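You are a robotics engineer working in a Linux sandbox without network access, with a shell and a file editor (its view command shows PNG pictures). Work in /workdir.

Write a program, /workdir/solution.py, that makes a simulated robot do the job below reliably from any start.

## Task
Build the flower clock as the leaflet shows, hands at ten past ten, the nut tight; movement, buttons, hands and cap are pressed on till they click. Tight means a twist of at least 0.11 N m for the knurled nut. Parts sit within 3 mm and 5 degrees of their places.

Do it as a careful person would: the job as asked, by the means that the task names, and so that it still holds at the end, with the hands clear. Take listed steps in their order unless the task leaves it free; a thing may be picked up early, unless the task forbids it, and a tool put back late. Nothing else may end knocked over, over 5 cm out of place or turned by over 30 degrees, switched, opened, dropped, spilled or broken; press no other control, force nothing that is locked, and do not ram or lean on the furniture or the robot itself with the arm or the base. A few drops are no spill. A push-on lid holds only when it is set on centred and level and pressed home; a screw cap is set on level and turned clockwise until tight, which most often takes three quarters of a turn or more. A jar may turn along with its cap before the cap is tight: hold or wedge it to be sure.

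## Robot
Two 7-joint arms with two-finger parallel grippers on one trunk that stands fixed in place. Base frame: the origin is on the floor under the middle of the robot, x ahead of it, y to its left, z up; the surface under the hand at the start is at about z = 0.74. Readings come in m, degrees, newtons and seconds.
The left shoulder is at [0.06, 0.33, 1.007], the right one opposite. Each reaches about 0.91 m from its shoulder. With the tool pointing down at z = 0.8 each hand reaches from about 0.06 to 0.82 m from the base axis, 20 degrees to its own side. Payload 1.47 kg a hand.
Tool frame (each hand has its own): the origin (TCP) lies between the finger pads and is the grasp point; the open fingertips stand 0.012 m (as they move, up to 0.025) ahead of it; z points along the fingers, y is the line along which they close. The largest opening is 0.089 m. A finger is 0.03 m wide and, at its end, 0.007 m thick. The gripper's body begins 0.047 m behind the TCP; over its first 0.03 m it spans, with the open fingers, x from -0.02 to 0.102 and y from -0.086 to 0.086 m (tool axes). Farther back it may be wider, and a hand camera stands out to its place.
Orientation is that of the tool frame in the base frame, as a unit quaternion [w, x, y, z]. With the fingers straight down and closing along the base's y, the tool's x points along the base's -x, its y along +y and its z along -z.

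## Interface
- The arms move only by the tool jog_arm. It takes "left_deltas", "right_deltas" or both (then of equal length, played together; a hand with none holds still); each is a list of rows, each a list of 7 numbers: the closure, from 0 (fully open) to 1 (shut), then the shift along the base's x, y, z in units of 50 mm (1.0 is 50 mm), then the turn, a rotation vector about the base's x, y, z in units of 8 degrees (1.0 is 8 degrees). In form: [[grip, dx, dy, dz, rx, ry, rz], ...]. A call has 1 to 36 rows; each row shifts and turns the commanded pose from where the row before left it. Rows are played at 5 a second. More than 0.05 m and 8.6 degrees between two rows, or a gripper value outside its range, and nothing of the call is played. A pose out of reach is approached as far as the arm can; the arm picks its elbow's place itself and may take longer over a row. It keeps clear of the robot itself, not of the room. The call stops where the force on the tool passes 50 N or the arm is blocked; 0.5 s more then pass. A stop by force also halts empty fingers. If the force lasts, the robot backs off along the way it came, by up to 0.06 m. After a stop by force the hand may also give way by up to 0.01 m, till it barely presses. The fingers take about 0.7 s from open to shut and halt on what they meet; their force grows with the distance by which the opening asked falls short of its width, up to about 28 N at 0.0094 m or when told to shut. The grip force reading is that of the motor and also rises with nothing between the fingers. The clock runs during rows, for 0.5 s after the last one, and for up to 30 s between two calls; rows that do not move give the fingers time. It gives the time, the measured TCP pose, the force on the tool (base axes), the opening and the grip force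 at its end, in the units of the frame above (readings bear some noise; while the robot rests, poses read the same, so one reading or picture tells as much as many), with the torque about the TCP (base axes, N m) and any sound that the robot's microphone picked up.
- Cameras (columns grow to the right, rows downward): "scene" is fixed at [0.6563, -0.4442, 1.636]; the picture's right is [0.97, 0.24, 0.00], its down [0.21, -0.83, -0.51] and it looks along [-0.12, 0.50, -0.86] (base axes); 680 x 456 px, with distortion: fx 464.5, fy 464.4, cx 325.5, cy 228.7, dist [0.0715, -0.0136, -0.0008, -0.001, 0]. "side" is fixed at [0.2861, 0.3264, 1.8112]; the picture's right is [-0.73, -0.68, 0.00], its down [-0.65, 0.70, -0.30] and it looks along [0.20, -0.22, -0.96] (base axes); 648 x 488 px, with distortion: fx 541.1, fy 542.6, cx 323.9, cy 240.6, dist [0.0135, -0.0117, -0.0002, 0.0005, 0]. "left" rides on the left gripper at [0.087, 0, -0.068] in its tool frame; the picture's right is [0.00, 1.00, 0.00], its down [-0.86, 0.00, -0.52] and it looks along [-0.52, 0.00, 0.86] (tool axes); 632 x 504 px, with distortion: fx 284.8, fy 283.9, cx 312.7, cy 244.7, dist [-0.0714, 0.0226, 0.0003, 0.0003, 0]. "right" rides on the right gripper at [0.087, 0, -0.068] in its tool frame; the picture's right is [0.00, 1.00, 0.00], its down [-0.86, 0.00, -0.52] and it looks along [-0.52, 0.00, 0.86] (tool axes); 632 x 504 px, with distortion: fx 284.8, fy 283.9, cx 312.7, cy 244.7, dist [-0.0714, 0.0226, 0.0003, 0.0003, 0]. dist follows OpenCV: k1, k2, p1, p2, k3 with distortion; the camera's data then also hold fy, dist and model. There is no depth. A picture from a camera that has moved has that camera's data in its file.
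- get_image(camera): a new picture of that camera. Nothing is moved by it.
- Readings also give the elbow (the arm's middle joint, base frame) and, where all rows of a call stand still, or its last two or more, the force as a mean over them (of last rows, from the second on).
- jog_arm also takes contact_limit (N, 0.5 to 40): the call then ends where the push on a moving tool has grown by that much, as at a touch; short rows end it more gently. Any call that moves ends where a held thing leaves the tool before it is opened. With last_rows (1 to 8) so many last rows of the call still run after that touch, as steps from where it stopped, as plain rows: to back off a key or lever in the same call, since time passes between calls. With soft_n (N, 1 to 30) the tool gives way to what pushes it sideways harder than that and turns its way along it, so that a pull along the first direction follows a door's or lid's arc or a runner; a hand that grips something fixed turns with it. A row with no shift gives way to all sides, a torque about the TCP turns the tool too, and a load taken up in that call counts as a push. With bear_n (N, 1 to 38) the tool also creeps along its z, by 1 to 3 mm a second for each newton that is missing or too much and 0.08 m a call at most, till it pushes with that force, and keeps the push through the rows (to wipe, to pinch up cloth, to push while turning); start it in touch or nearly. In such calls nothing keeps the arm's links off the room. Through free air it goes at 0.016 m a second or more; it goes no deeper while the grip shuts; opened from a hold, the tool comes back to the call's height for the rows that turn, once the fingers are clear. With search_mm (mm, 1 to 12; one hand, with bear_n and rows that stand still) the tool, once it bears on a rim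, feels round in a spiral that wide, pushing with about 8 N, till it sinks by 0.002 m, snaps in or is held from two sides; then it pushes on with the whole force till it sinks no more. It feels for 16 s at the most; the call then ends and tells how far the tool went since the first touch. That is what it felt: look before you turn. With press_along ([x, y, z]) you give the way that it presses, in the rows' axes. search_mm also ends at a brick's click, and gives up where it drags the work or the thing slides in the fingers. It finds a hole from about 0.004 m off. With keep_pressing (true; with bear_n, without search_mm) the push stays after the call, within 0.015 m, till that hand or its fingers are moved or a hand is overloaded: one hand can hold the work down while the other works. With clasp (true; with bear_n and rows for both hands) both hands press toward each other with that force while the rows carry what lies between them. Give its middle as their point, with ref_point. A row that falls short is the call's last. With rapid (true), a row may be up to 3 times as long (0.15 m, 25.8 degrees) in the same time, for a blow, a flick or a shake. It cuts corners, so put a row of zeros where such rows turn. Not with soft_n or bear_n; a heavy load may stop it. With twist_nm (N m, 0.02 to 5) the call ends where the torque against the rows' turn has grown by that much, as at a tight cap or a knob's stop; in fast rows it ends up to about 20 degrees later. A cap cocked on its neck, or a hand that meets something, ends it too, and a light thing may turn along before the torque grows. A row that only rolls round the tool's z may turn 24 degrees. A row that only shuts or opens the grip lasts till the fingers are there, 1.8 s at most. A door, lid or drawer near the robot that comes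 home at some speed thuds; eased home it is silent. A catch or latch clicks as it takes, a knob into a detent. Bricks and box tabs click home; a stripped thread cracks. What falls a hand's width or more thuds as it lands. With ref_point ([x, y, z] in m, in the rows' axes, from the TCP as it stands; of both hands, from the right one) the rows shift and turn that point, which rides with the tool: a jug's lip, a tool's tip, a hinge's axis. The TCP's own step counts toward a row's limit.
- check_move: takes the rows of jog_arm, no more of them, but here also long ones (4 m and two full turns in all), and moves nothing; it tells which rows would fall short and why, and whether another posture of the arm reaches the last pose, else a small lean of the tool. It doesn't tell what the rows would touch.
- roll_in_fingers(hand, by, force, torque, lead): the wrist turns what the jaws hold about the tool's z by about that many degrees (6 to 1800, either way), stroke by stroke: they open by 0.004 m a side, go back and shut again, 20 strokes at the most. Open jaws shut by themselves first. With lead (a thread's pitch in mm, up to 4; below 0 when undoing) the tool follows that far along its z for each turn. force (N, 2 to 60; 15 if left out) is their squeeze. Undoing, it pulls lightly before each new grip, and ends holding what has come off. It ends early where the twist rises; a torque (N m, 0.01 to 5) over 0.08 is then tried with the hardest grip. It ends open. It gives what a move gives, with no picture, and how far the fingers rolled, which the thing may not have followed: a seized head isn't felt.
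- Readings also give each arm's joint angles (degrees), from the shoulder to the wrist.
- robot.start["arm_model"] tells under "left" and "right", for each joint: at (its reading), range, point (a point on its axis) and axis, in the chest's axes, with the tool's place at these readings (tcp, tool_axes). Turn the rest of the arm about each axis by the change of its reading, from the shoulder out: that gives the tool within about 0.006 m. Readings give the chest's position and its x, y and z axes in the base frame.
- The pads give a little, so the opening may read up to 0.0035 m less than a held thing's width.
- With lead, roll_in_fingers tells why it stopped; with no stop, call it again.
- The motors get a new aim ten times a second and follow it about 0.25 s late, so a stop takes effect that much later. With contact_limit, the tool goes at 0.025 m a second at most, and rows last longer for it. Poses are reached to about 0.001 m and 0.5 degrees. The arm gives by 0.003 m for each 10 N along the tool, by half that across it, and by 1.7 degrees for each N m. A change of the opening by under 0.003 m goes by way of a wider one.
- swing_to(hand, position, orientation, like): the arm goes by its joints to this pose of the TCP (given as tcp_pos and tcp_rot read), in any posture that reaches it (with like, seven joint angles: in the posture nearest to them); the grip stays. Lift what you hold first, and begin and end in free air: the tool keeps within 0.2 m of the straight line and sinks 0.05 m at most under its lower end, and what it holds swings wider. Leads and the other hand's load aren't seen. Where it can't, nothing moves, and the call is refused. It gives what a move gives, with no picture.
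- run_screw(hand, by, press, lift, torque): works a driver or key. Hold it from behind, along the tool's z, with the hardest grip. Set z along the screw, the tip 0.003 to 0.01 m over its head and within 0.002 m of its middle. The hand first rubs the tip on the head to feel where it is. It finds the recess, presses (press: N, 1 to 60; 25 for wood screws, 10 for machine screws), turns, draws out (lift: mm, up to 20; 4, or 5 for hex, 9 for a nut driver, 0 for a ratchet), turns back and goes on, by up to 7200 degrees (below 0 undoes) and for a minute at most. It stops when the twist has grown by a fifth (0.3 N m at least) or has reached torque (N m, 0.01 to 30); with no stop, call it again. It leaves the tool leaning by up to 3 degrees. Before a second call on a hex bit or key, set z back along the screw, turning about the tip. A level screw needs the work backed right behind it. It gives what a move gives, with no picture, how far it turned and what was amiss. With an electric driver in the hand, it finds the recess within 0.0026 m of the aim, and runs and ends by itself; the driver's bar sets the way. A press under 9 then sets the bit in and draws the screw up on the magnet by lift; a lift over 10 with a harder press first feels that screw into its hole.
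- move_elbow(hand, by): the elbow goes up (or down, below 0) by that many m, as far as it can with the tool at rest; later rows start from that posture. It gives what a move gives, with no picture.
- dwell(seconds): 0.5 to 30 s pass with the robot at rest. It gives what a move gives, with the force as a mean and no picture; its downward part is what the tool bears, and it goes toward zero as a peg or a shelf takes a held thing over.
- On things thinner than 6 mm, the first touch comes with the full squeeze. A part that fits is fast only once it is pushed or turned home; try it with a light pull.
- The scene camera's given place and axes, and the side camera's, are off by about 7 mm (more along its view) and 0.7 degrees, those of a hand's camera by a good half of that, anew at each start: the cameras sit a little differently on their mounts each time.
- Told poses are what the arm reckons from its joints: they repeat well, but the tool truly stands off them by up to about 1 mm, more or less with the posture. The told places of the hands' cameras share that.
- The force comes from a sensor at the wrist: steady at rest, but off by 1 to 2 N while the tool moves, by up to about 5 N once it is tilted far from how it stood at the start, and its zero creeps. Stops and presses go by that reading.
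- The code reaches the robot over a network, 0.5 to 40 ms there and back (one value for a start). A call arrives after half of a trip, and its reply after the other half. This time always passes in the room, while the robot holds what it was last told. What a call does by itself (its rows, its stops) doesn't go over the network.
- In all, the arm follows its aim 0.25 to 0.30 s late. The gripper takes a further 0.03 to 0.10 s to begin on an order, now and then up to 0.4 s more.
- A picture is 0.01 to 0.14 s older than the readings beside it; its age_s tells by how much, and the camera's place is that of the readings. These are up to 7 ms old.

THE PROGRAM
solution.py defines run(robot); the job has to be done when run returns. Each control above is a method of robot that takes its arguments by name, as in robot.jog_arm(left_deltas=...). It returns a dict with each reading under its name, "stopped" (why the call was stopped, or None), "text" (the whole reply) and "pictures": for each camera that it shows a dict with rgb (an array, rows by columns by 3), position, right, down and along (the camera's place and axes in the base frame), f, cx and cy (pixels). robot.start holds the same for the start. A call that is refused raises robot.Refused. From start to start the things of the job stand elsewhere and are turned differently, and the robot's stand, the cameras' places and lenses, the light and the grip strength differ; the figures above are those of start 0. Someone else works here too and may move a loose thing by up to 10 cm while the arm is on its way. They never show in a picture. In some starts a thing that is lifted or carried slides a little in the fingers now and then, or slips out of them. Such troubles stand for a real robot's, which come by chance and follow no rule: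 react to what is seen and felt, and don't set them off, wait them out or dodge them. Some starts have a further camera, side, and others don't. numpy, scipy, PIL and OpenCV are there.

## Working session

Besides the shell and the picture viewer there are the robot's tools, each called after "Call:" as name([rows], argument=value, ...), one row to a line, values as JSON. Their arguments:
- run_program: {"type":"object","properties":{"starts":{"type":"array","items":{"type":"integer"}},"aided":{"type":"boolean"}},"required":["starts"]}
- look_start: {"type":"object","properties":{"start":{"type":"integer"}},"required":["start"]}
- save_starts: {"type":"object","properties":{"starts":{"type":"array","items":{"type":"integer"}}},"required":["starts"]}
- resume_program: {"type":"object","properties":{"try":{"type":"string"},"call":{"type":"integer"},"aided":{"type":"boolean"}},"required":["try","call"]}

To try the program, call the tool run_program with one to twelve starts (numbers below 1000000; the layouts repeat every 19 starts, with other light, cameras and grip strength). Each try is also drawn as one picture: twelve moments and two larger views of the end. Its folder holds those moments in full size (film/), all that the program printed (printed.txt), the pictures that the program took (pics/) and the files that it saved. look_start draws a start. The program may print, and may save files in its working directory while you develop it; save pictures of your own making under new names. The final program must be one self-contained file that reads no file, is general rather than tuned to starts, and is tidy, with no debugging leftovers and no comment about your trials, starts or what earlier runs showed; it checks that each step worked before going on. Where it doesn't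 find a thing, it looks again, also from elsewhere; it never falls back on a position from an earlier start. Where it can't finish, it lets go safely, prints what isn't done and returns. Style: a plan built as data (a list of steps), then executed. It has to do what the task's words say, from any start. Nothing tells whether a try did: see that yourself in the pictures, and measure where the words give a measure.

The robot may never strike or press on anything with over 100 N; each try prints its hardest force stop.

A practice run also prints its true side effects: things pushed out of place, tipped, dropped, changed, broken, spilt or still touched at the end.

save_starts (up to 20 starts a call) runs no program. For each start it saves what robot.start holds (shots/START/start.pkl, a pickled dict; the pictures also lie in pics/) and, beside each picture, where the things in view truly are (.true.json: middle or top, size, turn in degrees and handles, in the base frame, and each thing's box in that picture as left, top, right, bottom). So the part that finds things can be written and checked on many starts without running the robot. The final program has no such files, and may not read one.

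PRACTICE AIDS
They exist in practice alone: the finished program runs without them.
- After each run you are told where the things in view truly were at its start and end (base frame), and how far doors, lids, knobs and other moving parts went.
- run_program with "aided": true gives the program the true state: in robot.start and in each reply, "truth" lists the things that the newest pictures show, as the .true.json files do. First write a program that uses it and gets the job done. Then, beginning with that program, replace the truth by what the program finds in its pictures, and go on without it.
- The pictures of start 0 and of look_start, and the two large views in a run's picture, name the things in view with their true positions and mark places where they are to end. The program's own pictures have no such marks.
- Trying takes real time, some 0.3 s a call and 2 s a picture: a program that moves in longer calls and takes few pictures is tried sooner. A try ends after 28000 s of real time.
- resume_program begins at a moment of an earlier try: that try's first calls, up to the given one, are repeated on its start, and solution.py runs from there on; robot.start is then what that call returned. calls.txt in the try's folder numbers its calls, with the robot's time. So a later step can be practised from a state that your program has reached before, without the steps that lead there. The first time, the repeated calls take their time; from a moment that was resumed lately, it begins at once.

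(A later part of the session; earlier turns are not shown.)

Call:
run_program(starts=[81,82,83,84,85,86,87,88,89,90,91,92], aided=false)

```text
start 81: the program ran to its end; ended at 740 s after 475 calls; force stops 0; side effects: none; picture: runs/037_start81/film.png
truly, at the start (base frame, m): rubber washer middle [0.482, 0.265, 0.758], turned -90.0 degrees; brass washer middle [0.542, 0.265, 0.758], turned -90.0 degrees; clock dial middle [0.602, 0.42, 0.774], turned -55.0 degrees; clock movement middle [0.61, -0.275, 0.774], turned 108.0 degrees; knurled nut middle [0.602, 0.265, 0.753], turned -90.0 degrees; purple flower button middle [0.501, -0.298, 0.754], turned 37.0 degrees; yellow flower button middle [0.414, -0.008, 0.745], turned 7.0 degrees; pink flower button middle [0.436, 0.101, 0.751], turned -142.0 degrees; blue flower button middle [0.84, -0.11, 0.745], turned 137.0 degrees; purple flower button middle [0.533, -0.145, 0.754], turned -134.0 degrees; yellow flower button middle [0.482, -0.079, 0.754], turned 149.0 degrees; pink flower button middle [0.535, -0.19, 0.754], turned 175.0 degrees; blue flower button middle [0.599, -0.161, 0.754], turned 149.0 degrees; purple flower button middle [0.417, -0.183, 0.745], turned -174.0 degrees; yellow flower button middle [0.468, -0.255, 0.754], turned 176.0 degrees; pink flower button middle [0.412, -0.059, 0.745], turned -53.0 degrees
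truly, at the end (base frame, m): rubber washer middle [0.589, 0.115, 0.774], turned -91.0 degrees; brass washer middle [0.59, 0.115, 0.782], turned -91.0 degrees; clock dial middle [0.589, 0.114, 0.777], turned -91.0 degrees; clock movement middle [0.595, 0.115, 0.782], turned -91.0 degrees; knurled nut middle [0.589, 0.115, 0.787], turned -32.0 degrees; purple flower button middle [0.551, 0.053, 0.786], turned 20.0 degrees; yellow flower button middle [0.526, 0.08, 0.786], turned -9.0 degrees; pink flower button middle [0.626, 0.176, 0.786], turned -153.0 degrees; blue flower button middle [0.587, 0.042, 0.786], turned 135.0 degrees; purple flower button middle [0.661, 0.113, 0.786], turned -135.0 degrees; yellow flower button middle [0.591, 0.186, 0.786], turned 148.0 degrees; pink flower button middle [0.517, 0.116, 0.786], turned 144.0 degrees; blue flower button middle [0.652, 0.149, 0.786], turned 147.0 degrees; purple flower button middle [0.554, 0.178, 0.786], turned -160.0 degrees; yellow flower button middle [0.65, 0.077, 0.786], turned -109.0 degrees; pink flower button middle [0.623, 0.051, 0.786], turned -39.0 degrees
The clock is built.

start 82: the program ran to its end; ended at 743 s after 469 calls; force stops 0; side effects: none; picture: runs/037_start82/film.png
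truly, at the start (base frame, m): rubber washer middle [0.482, 0.215, 0.758], turned -90.0 degrees; brass washer middle [0.542, 0.215, 0.758], turned -90.0 degrees; clock dial middle [0.602, 0.37, 0.774], turned -55.0 degrees; clock movement middle [0.817, -0.203, 0.765], turned 79.0 degrees; knurled nut middle [0.471, 0.11, 0.753], turned -147.0 degrees; purple flower button middle [0.63, -0.342, 0.754], turned -40.0 degrees; yellow flower button middle [0.417, 0.205, 0.745], turned 17.0 degrees; pink flower button middle [0.707, -0.154, 0.754], turned -162.0 degrees; blue flower button middle [0.482, 0.163, 0.754], turned 164.0 degrees; purple flower button middle [0.69, -0.071, 0.754], turned -13.0 degrees; yellow flower button middle [0.414, 0.037, 0.745], turned 8.0 degrees; pink flower button middle [0.448, -0.073, 0.754], turned 135.0 degrees; blue flower button middle [0.653, -0.289, 0.754], turned 148.0 degrees; purple flower button middle [0.436, -0.029, 0.751], turned 160.0 degrees; yellow flower button middle [0.413, -0.259, 0.745], turned -61.0 degrees; pink flower button middle [0.64, -0.056, 0.754], turned 158.0 degrees
truly, at the end (base frame, m): rubber washer middle [0.595, 0.069, 0.774], turned -91.0 degrees; brass washer middle [0.595, 0.069, 0.782], turned -95.0 degrees; clock dial middle [0.595, 0.069, 0.777], turned -91.0 degrees; clock movement middle [0.601, 0.068, 0.782], turned -91.0 degrees; knurled nut middle [0.595, 0.069, 0.787], turned -88.0 degrees; purple flower button middle [0.559, 0.007, 0.786], turned -86.0 degrees; yellow flower button middle [0.533, 0.033, 0.786], turned 1.0 degrees; pink flower button middle [0.632, 0.13, 0.786], turned -103.0 degrees; blue flower button middle [0.658, 0.104, 0.786], turned 89.0 degrees;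 purple flower button middle [0.667, 0.068, 0.786], turned 46.0 degrees; yellow flower button middle [0.657, 0.032, 0.786], turned 52.0 degrees; pink flower button middle [0.523, 0.069, 0.786], turned 89.0 degrees; blue flower button middle [0.595, -0.003, 0.786], turned 132.0 degrees; purple flower button middle [0.56, 0.131, 0.786], turned 177.0 degrees; yellow flower button middle [0.596, 0.141, 0.786], turned -63.0 degrees; pink flower button middle [0.631, 0.006, 0.786], turned 157.0 degrees
The clock is built.

start 83: the program ran to its end; ended at 761 s after 488 calls; force stops 0; side effects: none; picture: runs/037_start83/film.png
truly, at the start (base frame, m): rubber washer middle [0.482, 0.165, 0.758], turned -90.0 degrees; brass washer middle [0.542, 0.165, 0.758], turned -90.0 degrees; clock dial middle [0.602, 0.32, 0.774], turned -55.0 degrees; clock movement middle [0.694, -0.139, 0.774], turned 0.0 degrees; knurled nut middle [0.602, 0.165, 0.753], turned -90.0 degrees; purple flower button middle [0.426, -0.25, 0.745], turned -117.0 degrees; yellow flower button middle [0.414, -0.203, 0.745], turned 71.0 degrees; pink flower button middle [0.416, -0.299, 0.745], turned 127.0 degrees; blue flower button middle [0.544, -0.339, 0.754], turned -45.0 degrees; purple flower button middle [0.47, -0.071, 0.754], turned 9.0 degrees; yellow flower button middle [0.462, -0.012, 0.754], turned 65.0 degrees; pink flower button middle [0.845, -0.23, 0.745], turned -118.0 degrees; blue flower button middle [0.616, -0.196, 0.754], turned -113.0 degrees; purple flower button middle [0.458, 0.121, 0.754], turned -37.0 degrees; yellow flower button middle [0.573, -0.092, 0.754], turned 98.0 degrees; pink flower button middle [0.415, -0.099, 0.745], turned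 -111.0 degrees
truly, at the end (base frame, m): rubber washer middle [0.59, 0.022, 0.774], turned -89.0 degrees; clock dial middle [0.59, 0.022, 0.777], turned -89.0 degrees; clock movement middle [0.597, 0.022, 0.782], turned -89.0 degrees; knurled nut middle [0.591, 0.022, 0.787], turned -49.0 degrees; purple flower button middle [0.662, 0.023, 0.786], turned -116.0 degrees; yellow flower button middle [0.589, 0.094, 0.786], turned 72.0 degrees; pink flower button middle [0.625, 0.085, 0.786], turned 129.0 degrees; blue flower button middle [0.527, 0.057, 0.786], turned -75.0 degrees; purple flower button middle [0.553, 0.084, 0.786], turned 115.0 degrees; yellow flower button middle [0.653, -0.013, 0.786], turned 126.0 degrees; pink flower button middle [0.627, -0.04, 0.786], turned -117.0 degrees; blue flower button middle [0.591, -0.05, 0.786], turned -112.0 degrees; purple flower button middle [0.555, -0.041, 0.786], turned -53.0 degrees; yellow flower button middle [0.528, -0.015, 0.786], turned 145.0 degrees; pink flower button middle [0.518, 0.021, 0.786], turned -155.0 degrees; blue flower button middle [0.652, 0.059, 0.786], turned -144.0 degrees
The clock is built.

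start 84: the program ran to its end; ended at 781 s after 480 calls; force stops 0; side effects: none; picture: runs/037_start84/film.png
truly, at the start (base frame, m): rubber washer middle [0.482, 0.165, 0.758], turned -90.0 degrees; brass washer middle [0.542, 0.165, 0.758], turned -90.0 degrees; clock dial middle [0.602, 0.32, 0.774], turned -55.0 degrees; clock movement middle [0.663, -0.116, 0.774], turned 113.0 degrees; knurled nut middle [0.602, 0.165, 0.753], turned -90.0 degrees; purple flower button middle [0.473, 0.085, 0.754], turned -177.0 degrees; yellow flower button middle [0.454, -0.242, 0.754], turned 76.0 degrees; pink flower button middle [0.668, -0.387, 0.754], turned 155.0 degrees; blue flower button middle [0.412, 0.072, 0.745], turned -85.0 degrees; purple flower button middle [0.496, -0.357, 0.754], turned -99.0 degrees; yellow flower button middle [0.436, -0.295, 0.751], turned -166.0 degrees; pink flower button middle [0.611, -0.366, 0.754], turned 94.0 degrees; blue flower button middle [0.555, -0.233, 0.754], turned -72.0 degrees; purple flower button middle [0.42, -0.362, 0.745], turned 152.0 degrees; yellow flower button middle [0.418, -0.143, 0.745], turned 178.0 degrees; pink flower button middle [0.411, -0.056, 0.745], turned 109.0 degrees
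truly, at the end (base frame, m): rubber washer middle [0.588, 0.018, 0.774], turned -91.0 degrees; brass washer middle [0.588, 0.018, 0.782], turned -91.0 degrees; clock dial middle [0.588, 0.018, 0.777], turned -91.0 degrees; clock movement middle [0.594, 0.018, 0.782], turned -91.0 degrees; knurled nut middle [0.588, 0.018, 0.787], turned -30.0 degrees; purple flower button middle [0.551, -0.044, 0.786], turned 152.0 degrees; yellow flower button middle [0.525, -0.017, 0.786], turned 76.0 degrees; pink flower button middle [0.623, -0.045, 0.786], turned 154.0 degrees; blue flower button middle [0.586, -0.054, 0.786], turned -86.0 degrees; purple flower button middle [0.66, 0.016, 0.786], turned -100.0 degrees; yellow flower button middle [0.589, 0.09, 0.786], turned 109.0 degrees; pink flower button middle [0.625, 0.079, 0.786], turned 63.0 degrees; blue flower button middle [0.651, 0.053, 0.786], turned -133.0 degrees; purple flower button middle [0.553, 0.081, 0.786], turned -142.0 degrees; yellow flower button middle [0.649, -0.019, 0.786], turned -138.0 degrees; pink flower button middle [0.516, 0.019, 0.786], turned 63.0 degrees
purple button at 8: the fingers did not close on the part
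yellow button at 9: the part slipped out of the fingers
The clock is built.

start 85: the program ran to its end; ended at 869 s after 526 calls; force stops 0; side effects: none; picture: runs/037_start85/film.png
truly, at the start (base frame, m): rubber washer middle [0.432, 0.315, 0.758], turned -90.0 degrees; brass washer middle [0.492, 0.315, 0.758], turned -90.0 degrees; clock dial middle [0.552, 0.47, 0.774], turned -55.0 degrees; clock movement middle [0.669, -0.035, 0.774], turned -103.0 degrees; knurled nut middle [0.415, 0.195, 0.753], turned 0.0 degrees; purple flower button middle [0.469, -0.256, 0.752], turned 9.0 degrees; yellow flower button middle [0.359, -0.265, 0.745], turned 74.0 degrees; pink flower button middle [0.615, 0.027, 0.754], turned 0.0 degrees; blue flower button middle [0.549, -0.01, 0.754], turned -58.0 degrees; purple flower button middle [0.642, -0.219, 0.754], turned 133.0 degrees; yellow flower button middle [0.587, -0.174, 0.754], turned -127.0 degrees; pink flower button middle [0.402, -0.135, 0.754], turned 6.0 degrees; blue flower button middle [0.414, 0.065, 0.754], turned 115.0 degrees; purple flower button middle [0.442, -0.202, 0.754], turned 53.0 degrees; yellow flower button middle [0.418, 0.133, 0.754], turned -148.0 degrees; pink flower button middle [0.758, -0.12, 0.745], turned -85.0 degrees
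truly, at the end (base frame, m): rubber washer middle [0.539, 0.167, 0.774], turned -95.0 degrees; brass washer middle [0.538, 0.166, 0.782], turned -95.0 degrees; clock dial middle [0.538, 0.166, 0.777], turned -95.0 degrees; clock movement middle [0.545, 0.166, 0.782], turned -94.0 degrees; knurled nut middle [0.539, 0.167, 0.787], turned 56.0 degrees; purple flower button middle [0.508, 0.231, 0.786], turned 25.0 degrees; yellow flower button middle [0.598, 0.125, 0.786], turned 84.0 degrees; pink flower button middle [0.579, 0.226, 0.786], turned -5.0 degrees; blue flower button middle [0.532, 0.095, 0.786], turned -63.0 degrees; purple flower button middle [0.61, 0.16, 0.786], turned -156.0 degrees; yellow flower button middle [0.544, 0.238, 0.786], turned -86.0 degrees; pink flower button middle [0.467, 0.172, 0.786], turned 1.0 degrees; blue flower button middle [0.603, 0.197, 0.786], turned 110.0 degrees; purple flower button middle [0.497, 0.107, 0.786], turned 18.0 degrees; yellow flower button middle [0.473, 0.136, 0.786], turned 147.0 degrees; pink flower button middle [0.569, 0.101, 0.786], turned -90.0 degrees
cap: the cap could not be taken
The clock is built.

start 86: the program ran to its end; ended at 900 s after 552 calls; force stops 0; side effects: none; picture: runs/037_start86/film.png
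truly, at the start (base frame, m): rubber washer middle [0.432, 0.265, 0.758], turned -90.0 degrees; brass washer middle [0.492, 0.265, 0.758], turned -90.0 degrees; clock dial middle [0.552, 0.42, 0.774], turned -55.0 degrees; clock movement middle [0.619, -0.058, 0.774], turned 165.0 degrees; knurled nut middle [0.471, 0.339, 0.753], turned 173.0 degrees; purple flower button middle [0.439, -0.162, 0.754], turned 150.0 degrees; yellow flower button middle [0.379, 0.166, 0.745], turned 30.0 degrees; pink flower button middle [0.601, -0.241, 0.754], turned -68.0 degrees; blue flower button middle [0.43, 0.077, 0.754], turned -70.0 degrees; purple flower button middle [0.405, 0.0, 0.754], turned -27.0 degrees; yellow flower button middle [0.482, -0.017, 0.754], turned -168.0 degrees; pink flower button middle [0.729, -0.133, 0.745], turned -88.0 degrees; blue flower button middle [0.563, 0.013, 0.754], turned 5.0 degrees; purple flower button middle [0.401, -0.064, 0.754], turned 61.0 degrees; yellow flower button middle [0.747, -0.205, 0.745], turned 32.0 degrees; pink flower button middle [0.538, -0.175, 0.754], turned -169.0 degrees
truly, at the end (base frame, m): rubber washer middle [0.546, 0.12, 0.774], turned -105.0 degrees; brass washer middle [0.546, 0.121, 0.782], turned -129.0 degrees; clock dial middle [0.546, 0.12, 0.777], turned -84.0 degrees; clock movement middle [0.552, 0.121, 0.782], turned -84.0 degrees; knurled nut middle [0.546, 0.12, 0.787], turned -72.0 degrees; purple flower button middle [0.618, 0.128, 0.786], turned 155.0 degrees; yellow flower button middle [0.612, 0.091, 0.786], turned 65.0 degrees; pink flower button middle [0.474, 0.113, 0.786], turned -92.0 degrees; blue flower button middle [0.481, 0.15, 0.786], turned -34.0 degrees; purple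 flower button middle [0.504, 0.179, 0.786], turned -21.0 degrees; yellow flower button middle [0.488, 0.079, 0.786], turned 169.0 degrees; pink flower button middle [0.588, 0.062, 0.786], turned -168.0 degrees; blue flower button middle [0.553, 0.049, 0.786], turned -18.0 degrees; purple flower button middle [0.516, 0.055, 0.786], turned 7.0 degrees; yellow flower button middle [0.539, 0.192, 0.786], turned 53.0 degrees; pink flower button middle [0.576, 0.186, 0.786], turned -178.0 degrees
nut: it is not seen in its place
The clock is built.

start 87: the program ran to its end; ended at 834 s after 521 calls; force stops 0; side effects: none; picture: runs/037_start87/film.png
truly, at the start (base frame, m): rubber washer middle [0.532, 0.215, 0.758], turned -90.0 degrees; brass washer middle [0.592, 0.215, 0.758], turned -90.0 degrees; clock dial middle [0.652, 0.37, 0.774], turned -55.0 degrees; clock movement middle [0.88, -0.27, 0.765], turned 38.0 degrees; knurled nut middle [0.652, 0.215, 0.753], turned -90.0 degrees; purple flower button middle [0.573, -0.295, 0.754], turned 105.0 degrees; yellow flower button middle [0.477, 0.045, 0.745], turned -154.0 degrees; pink flower button middle [0.604, -0.348, 0.754], turned -133.0 degrees; blue flower button middle [0.497, 0.129, 0.754], turned -175.0 degrees; purple flower button middle [0.685, -0.087, 0.754], turned 40.0 degrees; yellow flower button middle [0.762, -0.101, 0.754], turned 106.0 degrees; pink flower button middle [0.496, -0.018, 0.754], turned -148.0 degrees; blue flower button middle [0.631, -0.133, 0.754], turned -107.0 degrees; purple flower button middle [0.682, -0.279, 0.754], turned -114.0 degrees; yellow flower button middle [0.529, -0.203, 0.754], turned 155.0 degrees; pink flower button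 middle [0.546, 0.176, 0.754], turned -87.0 degrees
truly, at the end (base frame, m): rubber washer middle [0.643, 0.077, 0.774], turned -99.0 degrees; brass washer middle [0.642, 0.077, 0.782], turned -91.0 degrees; clock dial middle [0.643, 0.077, 0.777], turned -91.0 degrees; clock movement middle [0.648, 0.076, 0.782], turned -90.0 degrees; knurled nut middle [0.642, 0.076, 0.787], turned -27.0 degrees; purple flower button middle [0.606, 0.015, 0.786], turned 74.0 degrees; yellow flower button middle [0.58, 0.042, 0.786], turned -170.0 degrees; pink flower button middle [0.678, 0.014, 0.786], turned -134.0 degrees; blue flower button middle [0.581, 0.114, 0.786], turned -176.0 degrees; purple flower button middle [0.715, 0.076, 0.786], turned 38.0 degrees; yellow flower button middle [0.704, 0.04, 0.786], turned 149.0 degrees; pink flower button middle [0.679, 0.139, 0.786], turned -163.0 degrees; blue flower button middle [0.642, 0.005, 0.786], turned -107.0 degrees; purple flower button middle [0.607, 0.14, 0.786], turned -55.0 degrees; yellow flower button middle [0.644, 0.149, 0.786], turned 154.0 degrees; pink flower button middle [0.571, 0.078, 0.786], turned -162.0 degrees
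movement: the part slipped out of the fingers
dial: the part slipped out of the fingers
The clock is built.

start 88: the program ran to its end; ended at 856 s after 532 calls; force stops 0; side effects: none; picture: runs/037_start88/film.png
truly, at the start (base frame, m): rubber washer middle [0.432, 0.165, 0.758], turned -90.0 degrees; brass washer middle [0.492, 0.165, 0.758], turned -90.0 degrees; clock dial middle [0.552, 0.32, 0.774], turned -55.0 degrees; clock movement middle [0.664, -0.187, 0.774], turned -176.0 degrees; knurled nut middle [0.43, 0.085, 0.753], turned -79.0 degrees; purple flower button middle [0.583, -0.135, 0.754], turned -14.0 degrees; yellow flower button middle [0.463, -0.193, 0.754], turned -32.0 degrees; pink flower button middle [0.497, -0.244, 0.754], turned 113.0 degrees; blue flower button middle [0.391, -0.401, 0.752], turned 158.0 degrees; purple flower button middle [0.427, -0.003, 0.754], turned -166.0 degrees; yellow flower button middle [0.429, -0.073, 0.754], turned -24.0 degrees; pink flower button middle [0.556, -0.087, 0.754], turned 57.0 degrees; blue flower button middle [0.405, -0.177, 0.754], turned 102.0 degrees; purple flower button middle [0.36, -0.092, 0.745], turned 91.0 degrees; yellow flower button middle [0.669, -0.375, 0.754], turned 49.0 degrees; pink flower button middle [0.444, -0.305, 0.754], turned -79.0 degrees
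truly, at the end (base frame, m): rubber washer middle [0.547, 0.018, 0.774], turned -92.0 degrees; brass washer middle [0.547, 0.019, 0.782], turned -93.0 degrees; clock dial middle [0.547, 0.019, 0.777], turned -93.0 degrees; clock movement middle [0.553, 0.019, 0.782], turned -92.0 degrees; knurled nut middle [0.547, 0.019, 0.787], turned -36.0 degrees; purple flower button middle [0.619, 0.016, 0.786], turned -16.0 degrees; yellow flower button middle [0.608, -0.02, 0.786], turned -80.0 degrees; pink flower button middle [0.581, -0.045, 0.786], turned -160.0 degrees; blue flower button middle [0.611, 0.052, 0.786], turned 77.0 degrees; purple flower button middle [0.514, 0.083, 0.786], turned -125.0 degrees; yellow flower button middle [0.484, -0.014, 0.786], turned -86.0 degrees; pink flower button middle [0.476, 0.022, 0.786], turned 69.0 degrees; blue flower button middle [0.487, 0.057, 0.786], turned 100.0 degrees; purple flower button middle [0.509, -0.042, 0.786], turned 88.0 degrees; yellow flower button middle [0.551, 0.091, 0.786], turned 46.0 degrees; pink flower button middle [0.586, 0.079, 0.786], turned -97.0 degrees
cap: the cap did not click
The clock is built.

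start 89: the program ran to its end; ended at 726 s after 446 calls; force stops 0; side effects: none; picture: runs/037_start89/film.png
truly, at the start (base frame, m): rubber washer middle [0.482, 0.165, 0.758], turned -90.0 degrees; brass washer middle [0.542, 0.165, 0.758], turned -90.0 degrees; clock dial middle [0.602, 0.32, 0.774], turned -55.0 degrees; clock movement middle [0.598, -0.153, 0.774], turned 14.0 degrees; knurled nut middle [0.602, 0.165, 0.753], turned -90.0 degrees; purple flower button middle [0.662, -0.354, 0.754], turned 92.0 degrees; yellow flower button middle [0.593, -0.303, 0.754], turned 157.0 degrees; pink flower button middle [0.483, -0.356, 0.754], turned -107.0 degrees; blue flower button middle [0.721, -0.092, 0.754], turned 4.0 degrees; purple flower button middle [0.482, -0.002, 0.754], turned 77.0 degrees; yellow flower button middle [0.518, -0.288, 0.754], turned -52.0 degrees; pink flower button middle [0.493, -0.213, 0.754], turned -104.0 degrees; blue flower button middle [0.595, -0.375, 0.754], turned -32.0 degrees; purple flower button middle [0.736, -0.177, 0.754], turned 35.0 degrees; yellow flower button middle [0.55, -0.396, 0.754], turned -170.0 degrees; pink flower button middle [0.463, -0.085, 0.754], turned -157.0 degrees
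truly, at the end (base frame, m): rubber washer middle [0.602, 0.021, 0.774], turned -118.0 degrees; brass washer middle [0.602, 0.021, 0.782], turned -91.0 degrees; clock dial middle [0.602, 0.021, 0.777], turned -91.0 degrees; clock movement middle [0.608, 0.021, 0.782], turned -91.0 degrees; knurled nut middle [0.602, 0.021, 0.787], turned -30.0 degrees; purple flower button middle [0.565, -0.041, 0.786], turned 60.0 degrees; yellow flower button middle [0.604, 0.093, 0.786], turned 156.0 degrees; pink flower button middle [0.53, 0.023, 0.786], turned -124.0 degrees; blue flower button middle [0.541, 0.058, 0.786], turned 48.0 degrees; purple flower button middle [0.568, 0.084, 0.786], turned 76.0 degrees; yellow flower button middle [0.664, -0.016, 0.786], turned 7.0 degrees; pink flower button middle [0.64, 0.083, 0.786], turned -105.0 degrees; blue flower button middle [0.665, 0.056, 0.786], turned -78.0 degrees; purple flower button middle [0.674, 0.019, 0.786], turned 33.0 degrees; yellow flower button middle [0.539, -0.014, 0.786], turned 128.0 degrees; pink flower button middle [0.637, -0.042, 0.786], turned -144.0 degrees
The clock is built.

start 90: the program ran to its end; ended at 812 s after 514 calls; force stops 0; side effects: none; picture: runs/037_start90/film.png
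truly, at the start (base frame, m): rubber washer middle [0.382, 0.165, 0.758], turned -90.0 degrees; brass washer middle [0.442, 0.165, 0.758], turned -90.0 degrees; clock dial middle [0.502, 0.32, 0.774], turned -55.0 degrees; clock movement middle [0.591, -0.192, 0.774], turned 17.0 degrees; knurled nut middle [0.502, 0.165, 0.753], turned -90.0 degrees; purple flower button middle [0.353, -0.016, 0.754], turned 164.0 degrees; yellow flower button middle [0.351, -0.094, 0.754], turned 31.0 degrees; pink flower button middle [0.329, -0.154, 0.745], turned -140.0 degrees; blue flower button middle [0.524, -0.32, 0.754], turned -91.0 degrees; purple flower button middle [0.517, -0.126, 0.754], turned -179.0 degrees; yellow flower button middle [0.429, -0.39, 0.754], turned 105.0 degrees; pink flower button middle [0.334, -0.28, 0.75], turned -84.0 degrees; blue flower button middle [0.452, -0.289, 0.754], turned -1.0 degrees; purple flower button middle [0.345, 0.113, 0.754], turned 124.0 degrees; yellow flower button middle [0.335, 0.049, 0.751], turned 77.0 degrees; pink flower button middle [0.591, -0.099, 0.754], turned -145.0 degrees
truly, at the end (base frame, m): rubber washer middle [0.497, 0.023, 0.774], turned -90.0 degrees; brass washer middle [0.497, 0.023, 0.782], turned -90.0 degrees; clock dial middle [0.498, 0.023, 0.777], turned -91.0 degrees; clock movement middle [0.503, 0.023, 0.782], turned -90.0 degrees; knurled nut middle [0.497, 0.023, 0.787], turned -44.0 degrees; purple flower button middle [0.57, 0.023, 0.786], turned -167.0 degrees; yellow flower button middle [0.56, -0.013, 0.786], turned 45.0 degrees; pink flower button middle [0.533, -0.04, 0.786], turned -141.0 degrees; blue flower button middle [0.497, -0.049, 0.786], turned -92.0 degrees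; purple flower button middle [0.462, 0.086, 0.786], turned -165.0 degrees; yellow flower button middle [0.435, -0.012, 0.786], turned 6.0 degrees; pink flower button middle [0.534, 0.085, 0.786], turned -89.0 degrees; blue flower button middle [0.56, 0.059, 0.786], turned -47.0 degrees; purple flower button middle [0.461, -0.039, 0.786], turned 123.0 degrees; yellow flower button middle [0.498, 0.095, 0.786], turned 76.0 degrees; pink flower button middle [0.426, 0.024, 0.786], turned 155.0 degrees
yellow button at 5: the part slipped out of the fingers
The clock is built.

start 91: the program ran to its end; ended at 675 s after 428 calls; force stops 0; side effects: none; picture: runs/037_start91/film.png
truly, at the start (base frame, m): rubber washer middle [0.382, 0.265, 0.758], turned -90.0 degrees; brass washer middle [0.442, 0.265, 0.758], turned -90.0 degrees; clock dial middle [0.502, 0.42, 0.774], turned -55.0 degrees; clock movement middle [0.531, -0.088, 0.774], turned 88.0 degrees; knurled nut middle [0.502, 0.265, 0.753], turned -90.0 degrees; purple flower button middle [0.744, -0.228, 0.745], turned 4.0 degrees; yellow flower button middle [0.313, -0.097, 0.745], turned 137.0 degrees; pink flower button middle [0.387, -0.256, 0.754], turned 36.0 degrees; blue flower button middle [0.311, 0.104, 0.745], turned -2.0 degrees; purple flower button middle [0.345, 0.035, 0.754], turned 162.0 degrees; yellow flower button middle [0.518, -0.299, 0.754], turned -54.0 degrees; pink flower button middle [0.472, -0.249, 0.754], turned -94.0 degrees; blue flower button middle [0.434, -0.037, 0.754], turned 53.0 degrees; purple flower button middle [0.368, -0.063, 0.754], turned 83.0 degrees; yellow flower button middle [0.638, 0.014, 0.754], turned 96.0 degrees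; pink flower button middle [0.617, -0.115, 0.754], turned -73.0 degrees
truly, at the end (base frame, m): rubber washer middle [0.491, 0.117, 0.774], turned -91.0 degrees; brass washer middle [0.491, 0.117, 0.782], turned -91.0 degrees; clock dial middle [0.491, 0.117, 0.777], turned -90.0 degrees; clock movement middle [0.496, 0.117, 0.782], turned -90.0 degrees; knurled nut middle [0.49, 0.117, 0.787], turned -28.0 degrees; purple flower button middle [0.455, 0.179, 0.786], turned 109.0 degrees; yellow flower button middle [0.428, 0.081, 0.786], turned 107.0 degrees; pink flower button middle [0.527, 0.179, 0.786], turned 21.0 degrees; blue flower button middle [0.428, 0.153, 0.786], turned 72.0 degrees; purple flower button middle [0.563, 0.116, 0.786], turned 161.0 degrees; yellow flower button middle [0.491, 0.189, 0.786], turned -54.0 degrees; pink flower button middle [0.526, 0.054, 0.786], turned -33.0 degrees; blue flower button middle [0.553, 0.152, 0.786], turned -22.0 degrees; purple flower button middle [0.454, 0.054, 0.786], turned 82.0 degrees; yellow flower button middle [0.553, 0.08, 0.786], turned 141.0 degrees; pink flower button middle [0.419, 0.117, 0.786], turned -103.0 degrees
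The clock is built.

start 92: the program ran to its end; ended at 721 s after 452 calls; force stops 0; side effects: none; picture: runs/037_start92/film.png
truly, at the start (base frame, m): rubber washer middle [0.532, 0.115, 0.758], turned -90.0 degrees; brass washer middle [0.592, 0.115, 0.758], turned -90.0 degrees; clock dial middle [0.652, 0.27, 0.774], turned -55.0 degrees; clock movement middle [0.737, -0.228, 0.774], turned 175.0 degrees; knurled nut middle [0.652, 0.115, 0.753], turned -90.0 degrees; purple flower button middle [0.464, -0.307, 0.745], turned -29.0 degrees; yellow flower button middle [0.512, -0.356, 0.754], turned -131.0 degrees; pink flower button middle [0.828, -0.359, 0.745], turned 81.0 degrees; blue flower button middle [0.505, -0.039, 0.754], turned 112.0 degrees; purple flower button middle [0.726, -0.157, 0.754], turned 107.0 degrees; yellow flower button middle [0.479, -0.264, 0.745], turned -4.0 degrees; pink flower button middle [0.472, -0.116, 0.745], turned -12.0 degrees; blue flower button middle [0.517, -0.433, 0.754], turned -89.0 degrees; purple flower button middle [0.519, -0.101, 0.754], turned 112.0 degrees; yellow flower button middle [0.585, -0.43, 0.754], turned -12.0 degrees; pink flower button middle [0.65, -0.138, 0.754], turned -17.0 degrees
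truly, at the end (base frame, m): brass washer middle [0.639, -0.032, 0.782], turned -91.0 degrees; clock dial middle [0.639, -0.032, 0.777], turned -91.0 degrees; clock movement middle [0.646, -0.032, 0.782], turned -91.0 degrees; knurled nut middle [0.64, -0.032, 0.787], turned -32.0 degrees; purple flower button middle [0.604, 0.03, 0.786], turned 5.0 degrees; yellow flower button middle [0.64, 0.04, 0.786], turned -131.0 degrees; pink flower button middle [0.676, 0.03, 0.786], turned 81.0 degrees; blue flower button middle [0.577, 0.004, 0.786], turned 112.0 degrees; purple flower button middle [0.602, -0.094, 0.786], turned 107.0 degrees; yellow flower button middle [0.701, -0.069, 0.786], turned 11.0 degrees; pink flower button middle [0.674, -0.095, 0.786], turned -12.0 degrees; blue flower button middle [0.702, 0.003, 0.786], turned -104.0 degrees; purple flower button middle [0.711, -0.033, 0.786], turned -160.0 degrees; yellow flower button middle [0.576, -0.068, 0.786], turned -28.0 degrees; pink flower button middle [0.567, -0.032, 0.786], turned -2.0 degrees; blue flower button middle [0.638, -0.104, 0.786], turned -82.0 degrees
The clock is built.
```

```bash
cd /workdir && cp solution.py v/solution_run037.py && rm -rf v/src_run037 && cp -r src v/src_run037 && python t97.py 037; cat t97.py; ls runs | tail -13
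```

```text
import sys,glob,cv2,numpy as np
run=sys.argv[1]; tiles=[]
for d in sorted(glob.glob(f'runs/{run}_start*'),key=lambda s:int(s.split('start')[1])):
    f=sorted(glob.glob(d+'/pics/*.png'),key=lambda s:int(s.split('/')[-1].split('_')[0]))[-1]
    im=cv2.imread(f)[20:420,70:560]
    cv2.putText(im,d.split('start')[1]+' '+f.split('/')[-1],(5,20),0,.7,(0,255,255),2); tiles.append(im)
while len(tiles)%4: tiles.append(tiles[0]*0)
cv2.imwrite('v/a.png',np.vstack([np.hstack(tiles[i:i+4]) for i in range(0,len(tiles),4)]))
036_start9
037_start81
037_start82
037_start83
037_start84
037_start85
037_start86
037_start87
037_start88
037_start89
037_start90
037_start91
037_start92
```

View /workdir/v/a.png

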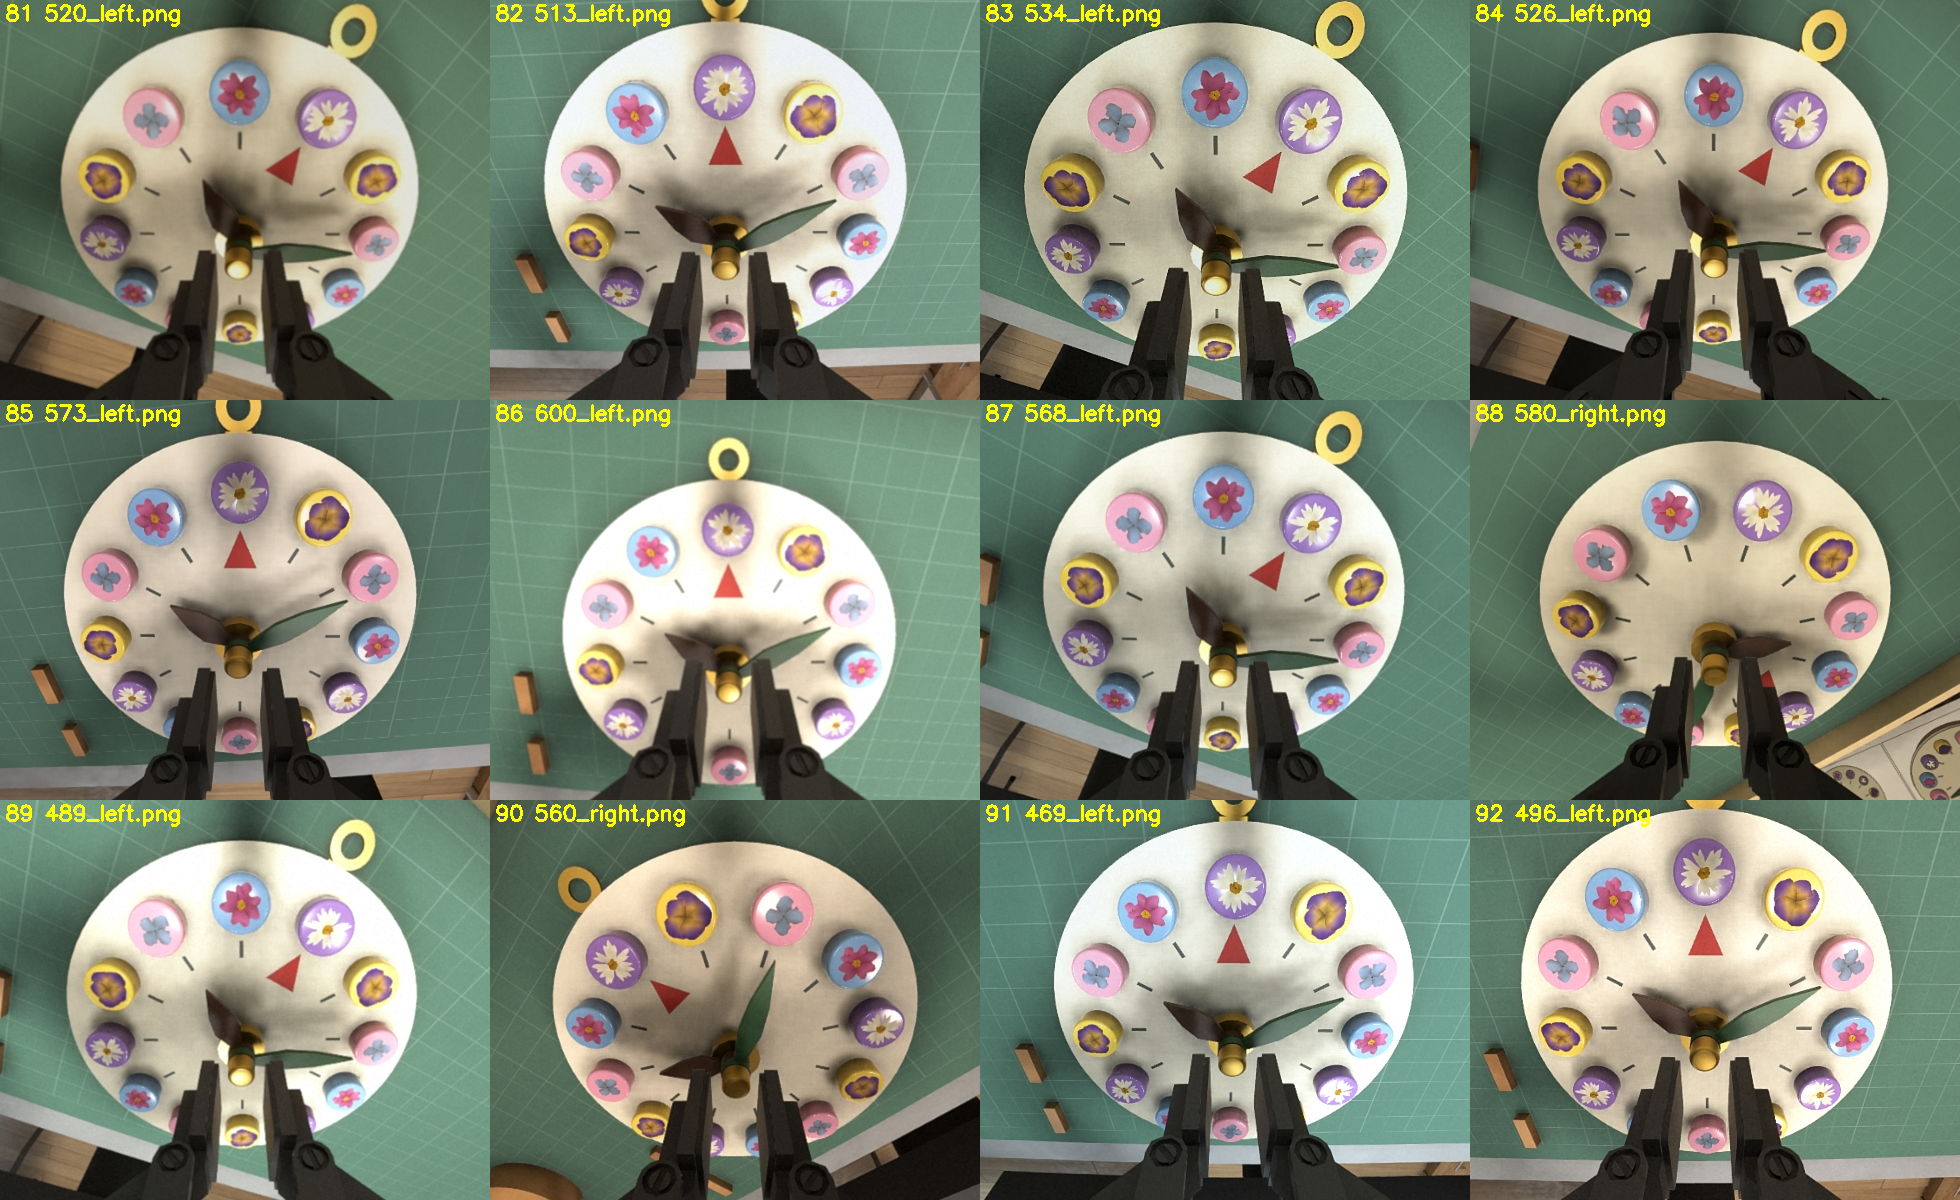

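```bash
cd /workdir && ls runs/037_start86 && cat runs/037_start86/printed.txt | head -20; grep -n "roll_in\|nut" runs/037_start86/calls.txt | head -30; cat t98.py; sed -n 1,5p runs/037_start86/calls.txt | cut -c1-400
```

```text
calls.txt
film
film.png
pics
printed.txt
solution.py
nut: it is not seen in its place
The clock is built.
import sys,cv2,numpy as np,glob
run,a,b=sys.argv[1],int(sys.argv[2]),int(sys.argv[3])
fs=sorted(glob.glob(f'/workdir/runs/{run}/pics/*.png'),key=lambda s:int(s.split('/')[-1].split('_')[0]))
fs=fs[a:b or None]
t=[]
for f in fs:
    im=cv2.resize(cv2.imread(f),(474,378)); cv2.putText(im,f.split('/')[-1],(5,20),0,.7,(0,255,255),2); t.append(im)
while len(t)%4: t.append(t[0]*0)
cv2.imwrite(sys.argv[4],np.vstack([np.hstack(t[i:i+4]) for i in range(0,len(t),4)]))
1 1.8 s swing_to
2 4.3 s swing_to
3 5.9 s jog_arm
4 6.0 s get_image
5 8.3 s jog_arm
```

View /workdir/runs/037_start86/film.png

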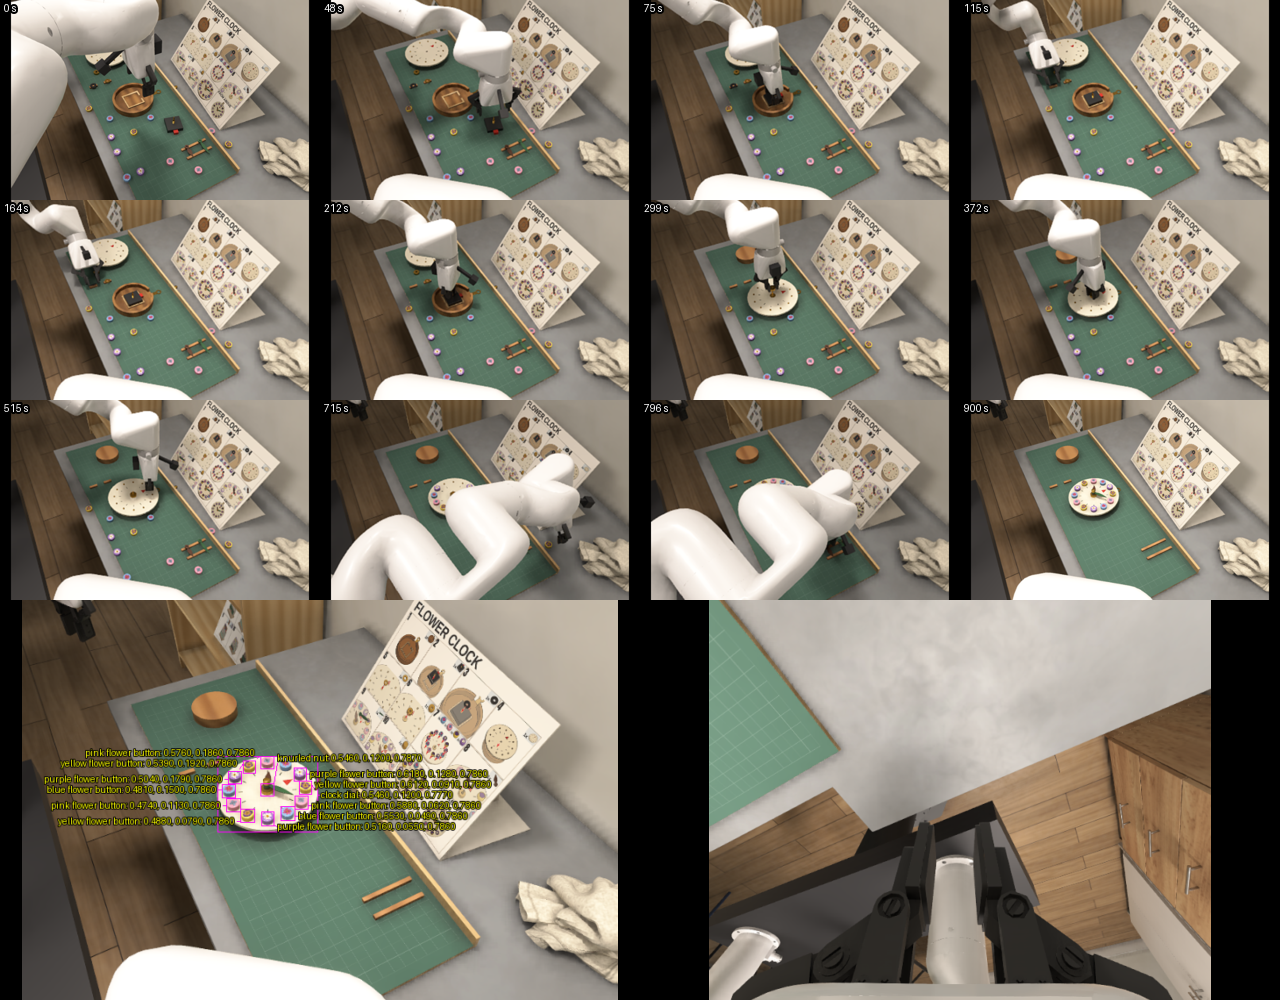

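```bash
cd /workdir && cat src/i_plan.py
```

```text
# ---------------------------------------------------------------- the plan

@dataclass
class Step:
    """One part to be fitted. Seats are given on the case until the dial is on, and on the dial after that."""
    name: str
    kind: Kind
    seat: Pose
    entry: float                # the height over the seat at which the part starts onto its close fit
    fasten: object              # the builder's method that makes it fast
    force: float = 0.0
    touch: float = 2.0          # the force at which lowering it ends
    rest: float = 0.0           # the height over the seat at which it then stands


def make_plan():
    """The steps of the leaflet, in its order."""
    def on_shaft(height, hour=0.0):
        return Pose.level(UP * height * MM, -30 * hour)

    buttons = [Step(f"{BUTTONS[hour % 4].name} at {hour or 12}", BUTTONS[hour % 4], Pose(on_dial(hour, PEG_CIRCLE)),
                    3.7 * MM, Builder.press, force=10, touch=4) for hour in range(12)]
    return [
        Step("movement", MOVEMENT, on_shaft(9), 4.4 * MM, Builder.press, force=20, touch=3),
        Step("rubber washer", RUBBER_WASHER, on_shaft(23.1), 15.2 * MM, Builder.lay),
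        Step("dial", DIAL, on_shaft(32), 19.8 * MM, Builder.lay, touch=2.5),
        Step("brass washer", BRASS_WASHER, on_shaft(0), 6.3 * MM, Builder.lay),
        Step("nut", NUT, on_shaft(1.8), 4.5 * MM, Builder.screw, force=8, rest=4.5 * MM),
        *buttons,
        Step("hour hand", HOUR_HAND, on_shaft(11, 10 + 10 / 60), 5 * MM, Builder.press, force=10, touch=3),
        Step("minute hand", MINUTE_HAND, on_shaft(16, 10 / 5), 5.5 * MM, Builder.press, force=10, touch=3),
        Step("cap", CAP, on_shaft(22), 4 * MM, Builder.press, force=10, touch=7),
    ]


def run(robot):
    plan = make_plan()
    builder = Builder(robot, plan)
    try:
        builder.survey()
        while plan and builder.carry_out(plan[0]):
            plan.pop(0)
    except builder.mishaps as trouble:
        print(trouble)
    builder.withdraw()
    undone = [step.name for step in plan] + ["a part that came off"] * (builder.left.popped or builder.right.popped)
    print("Not done: " + ", ".join(undone) if undone else "The clock is built.")
```

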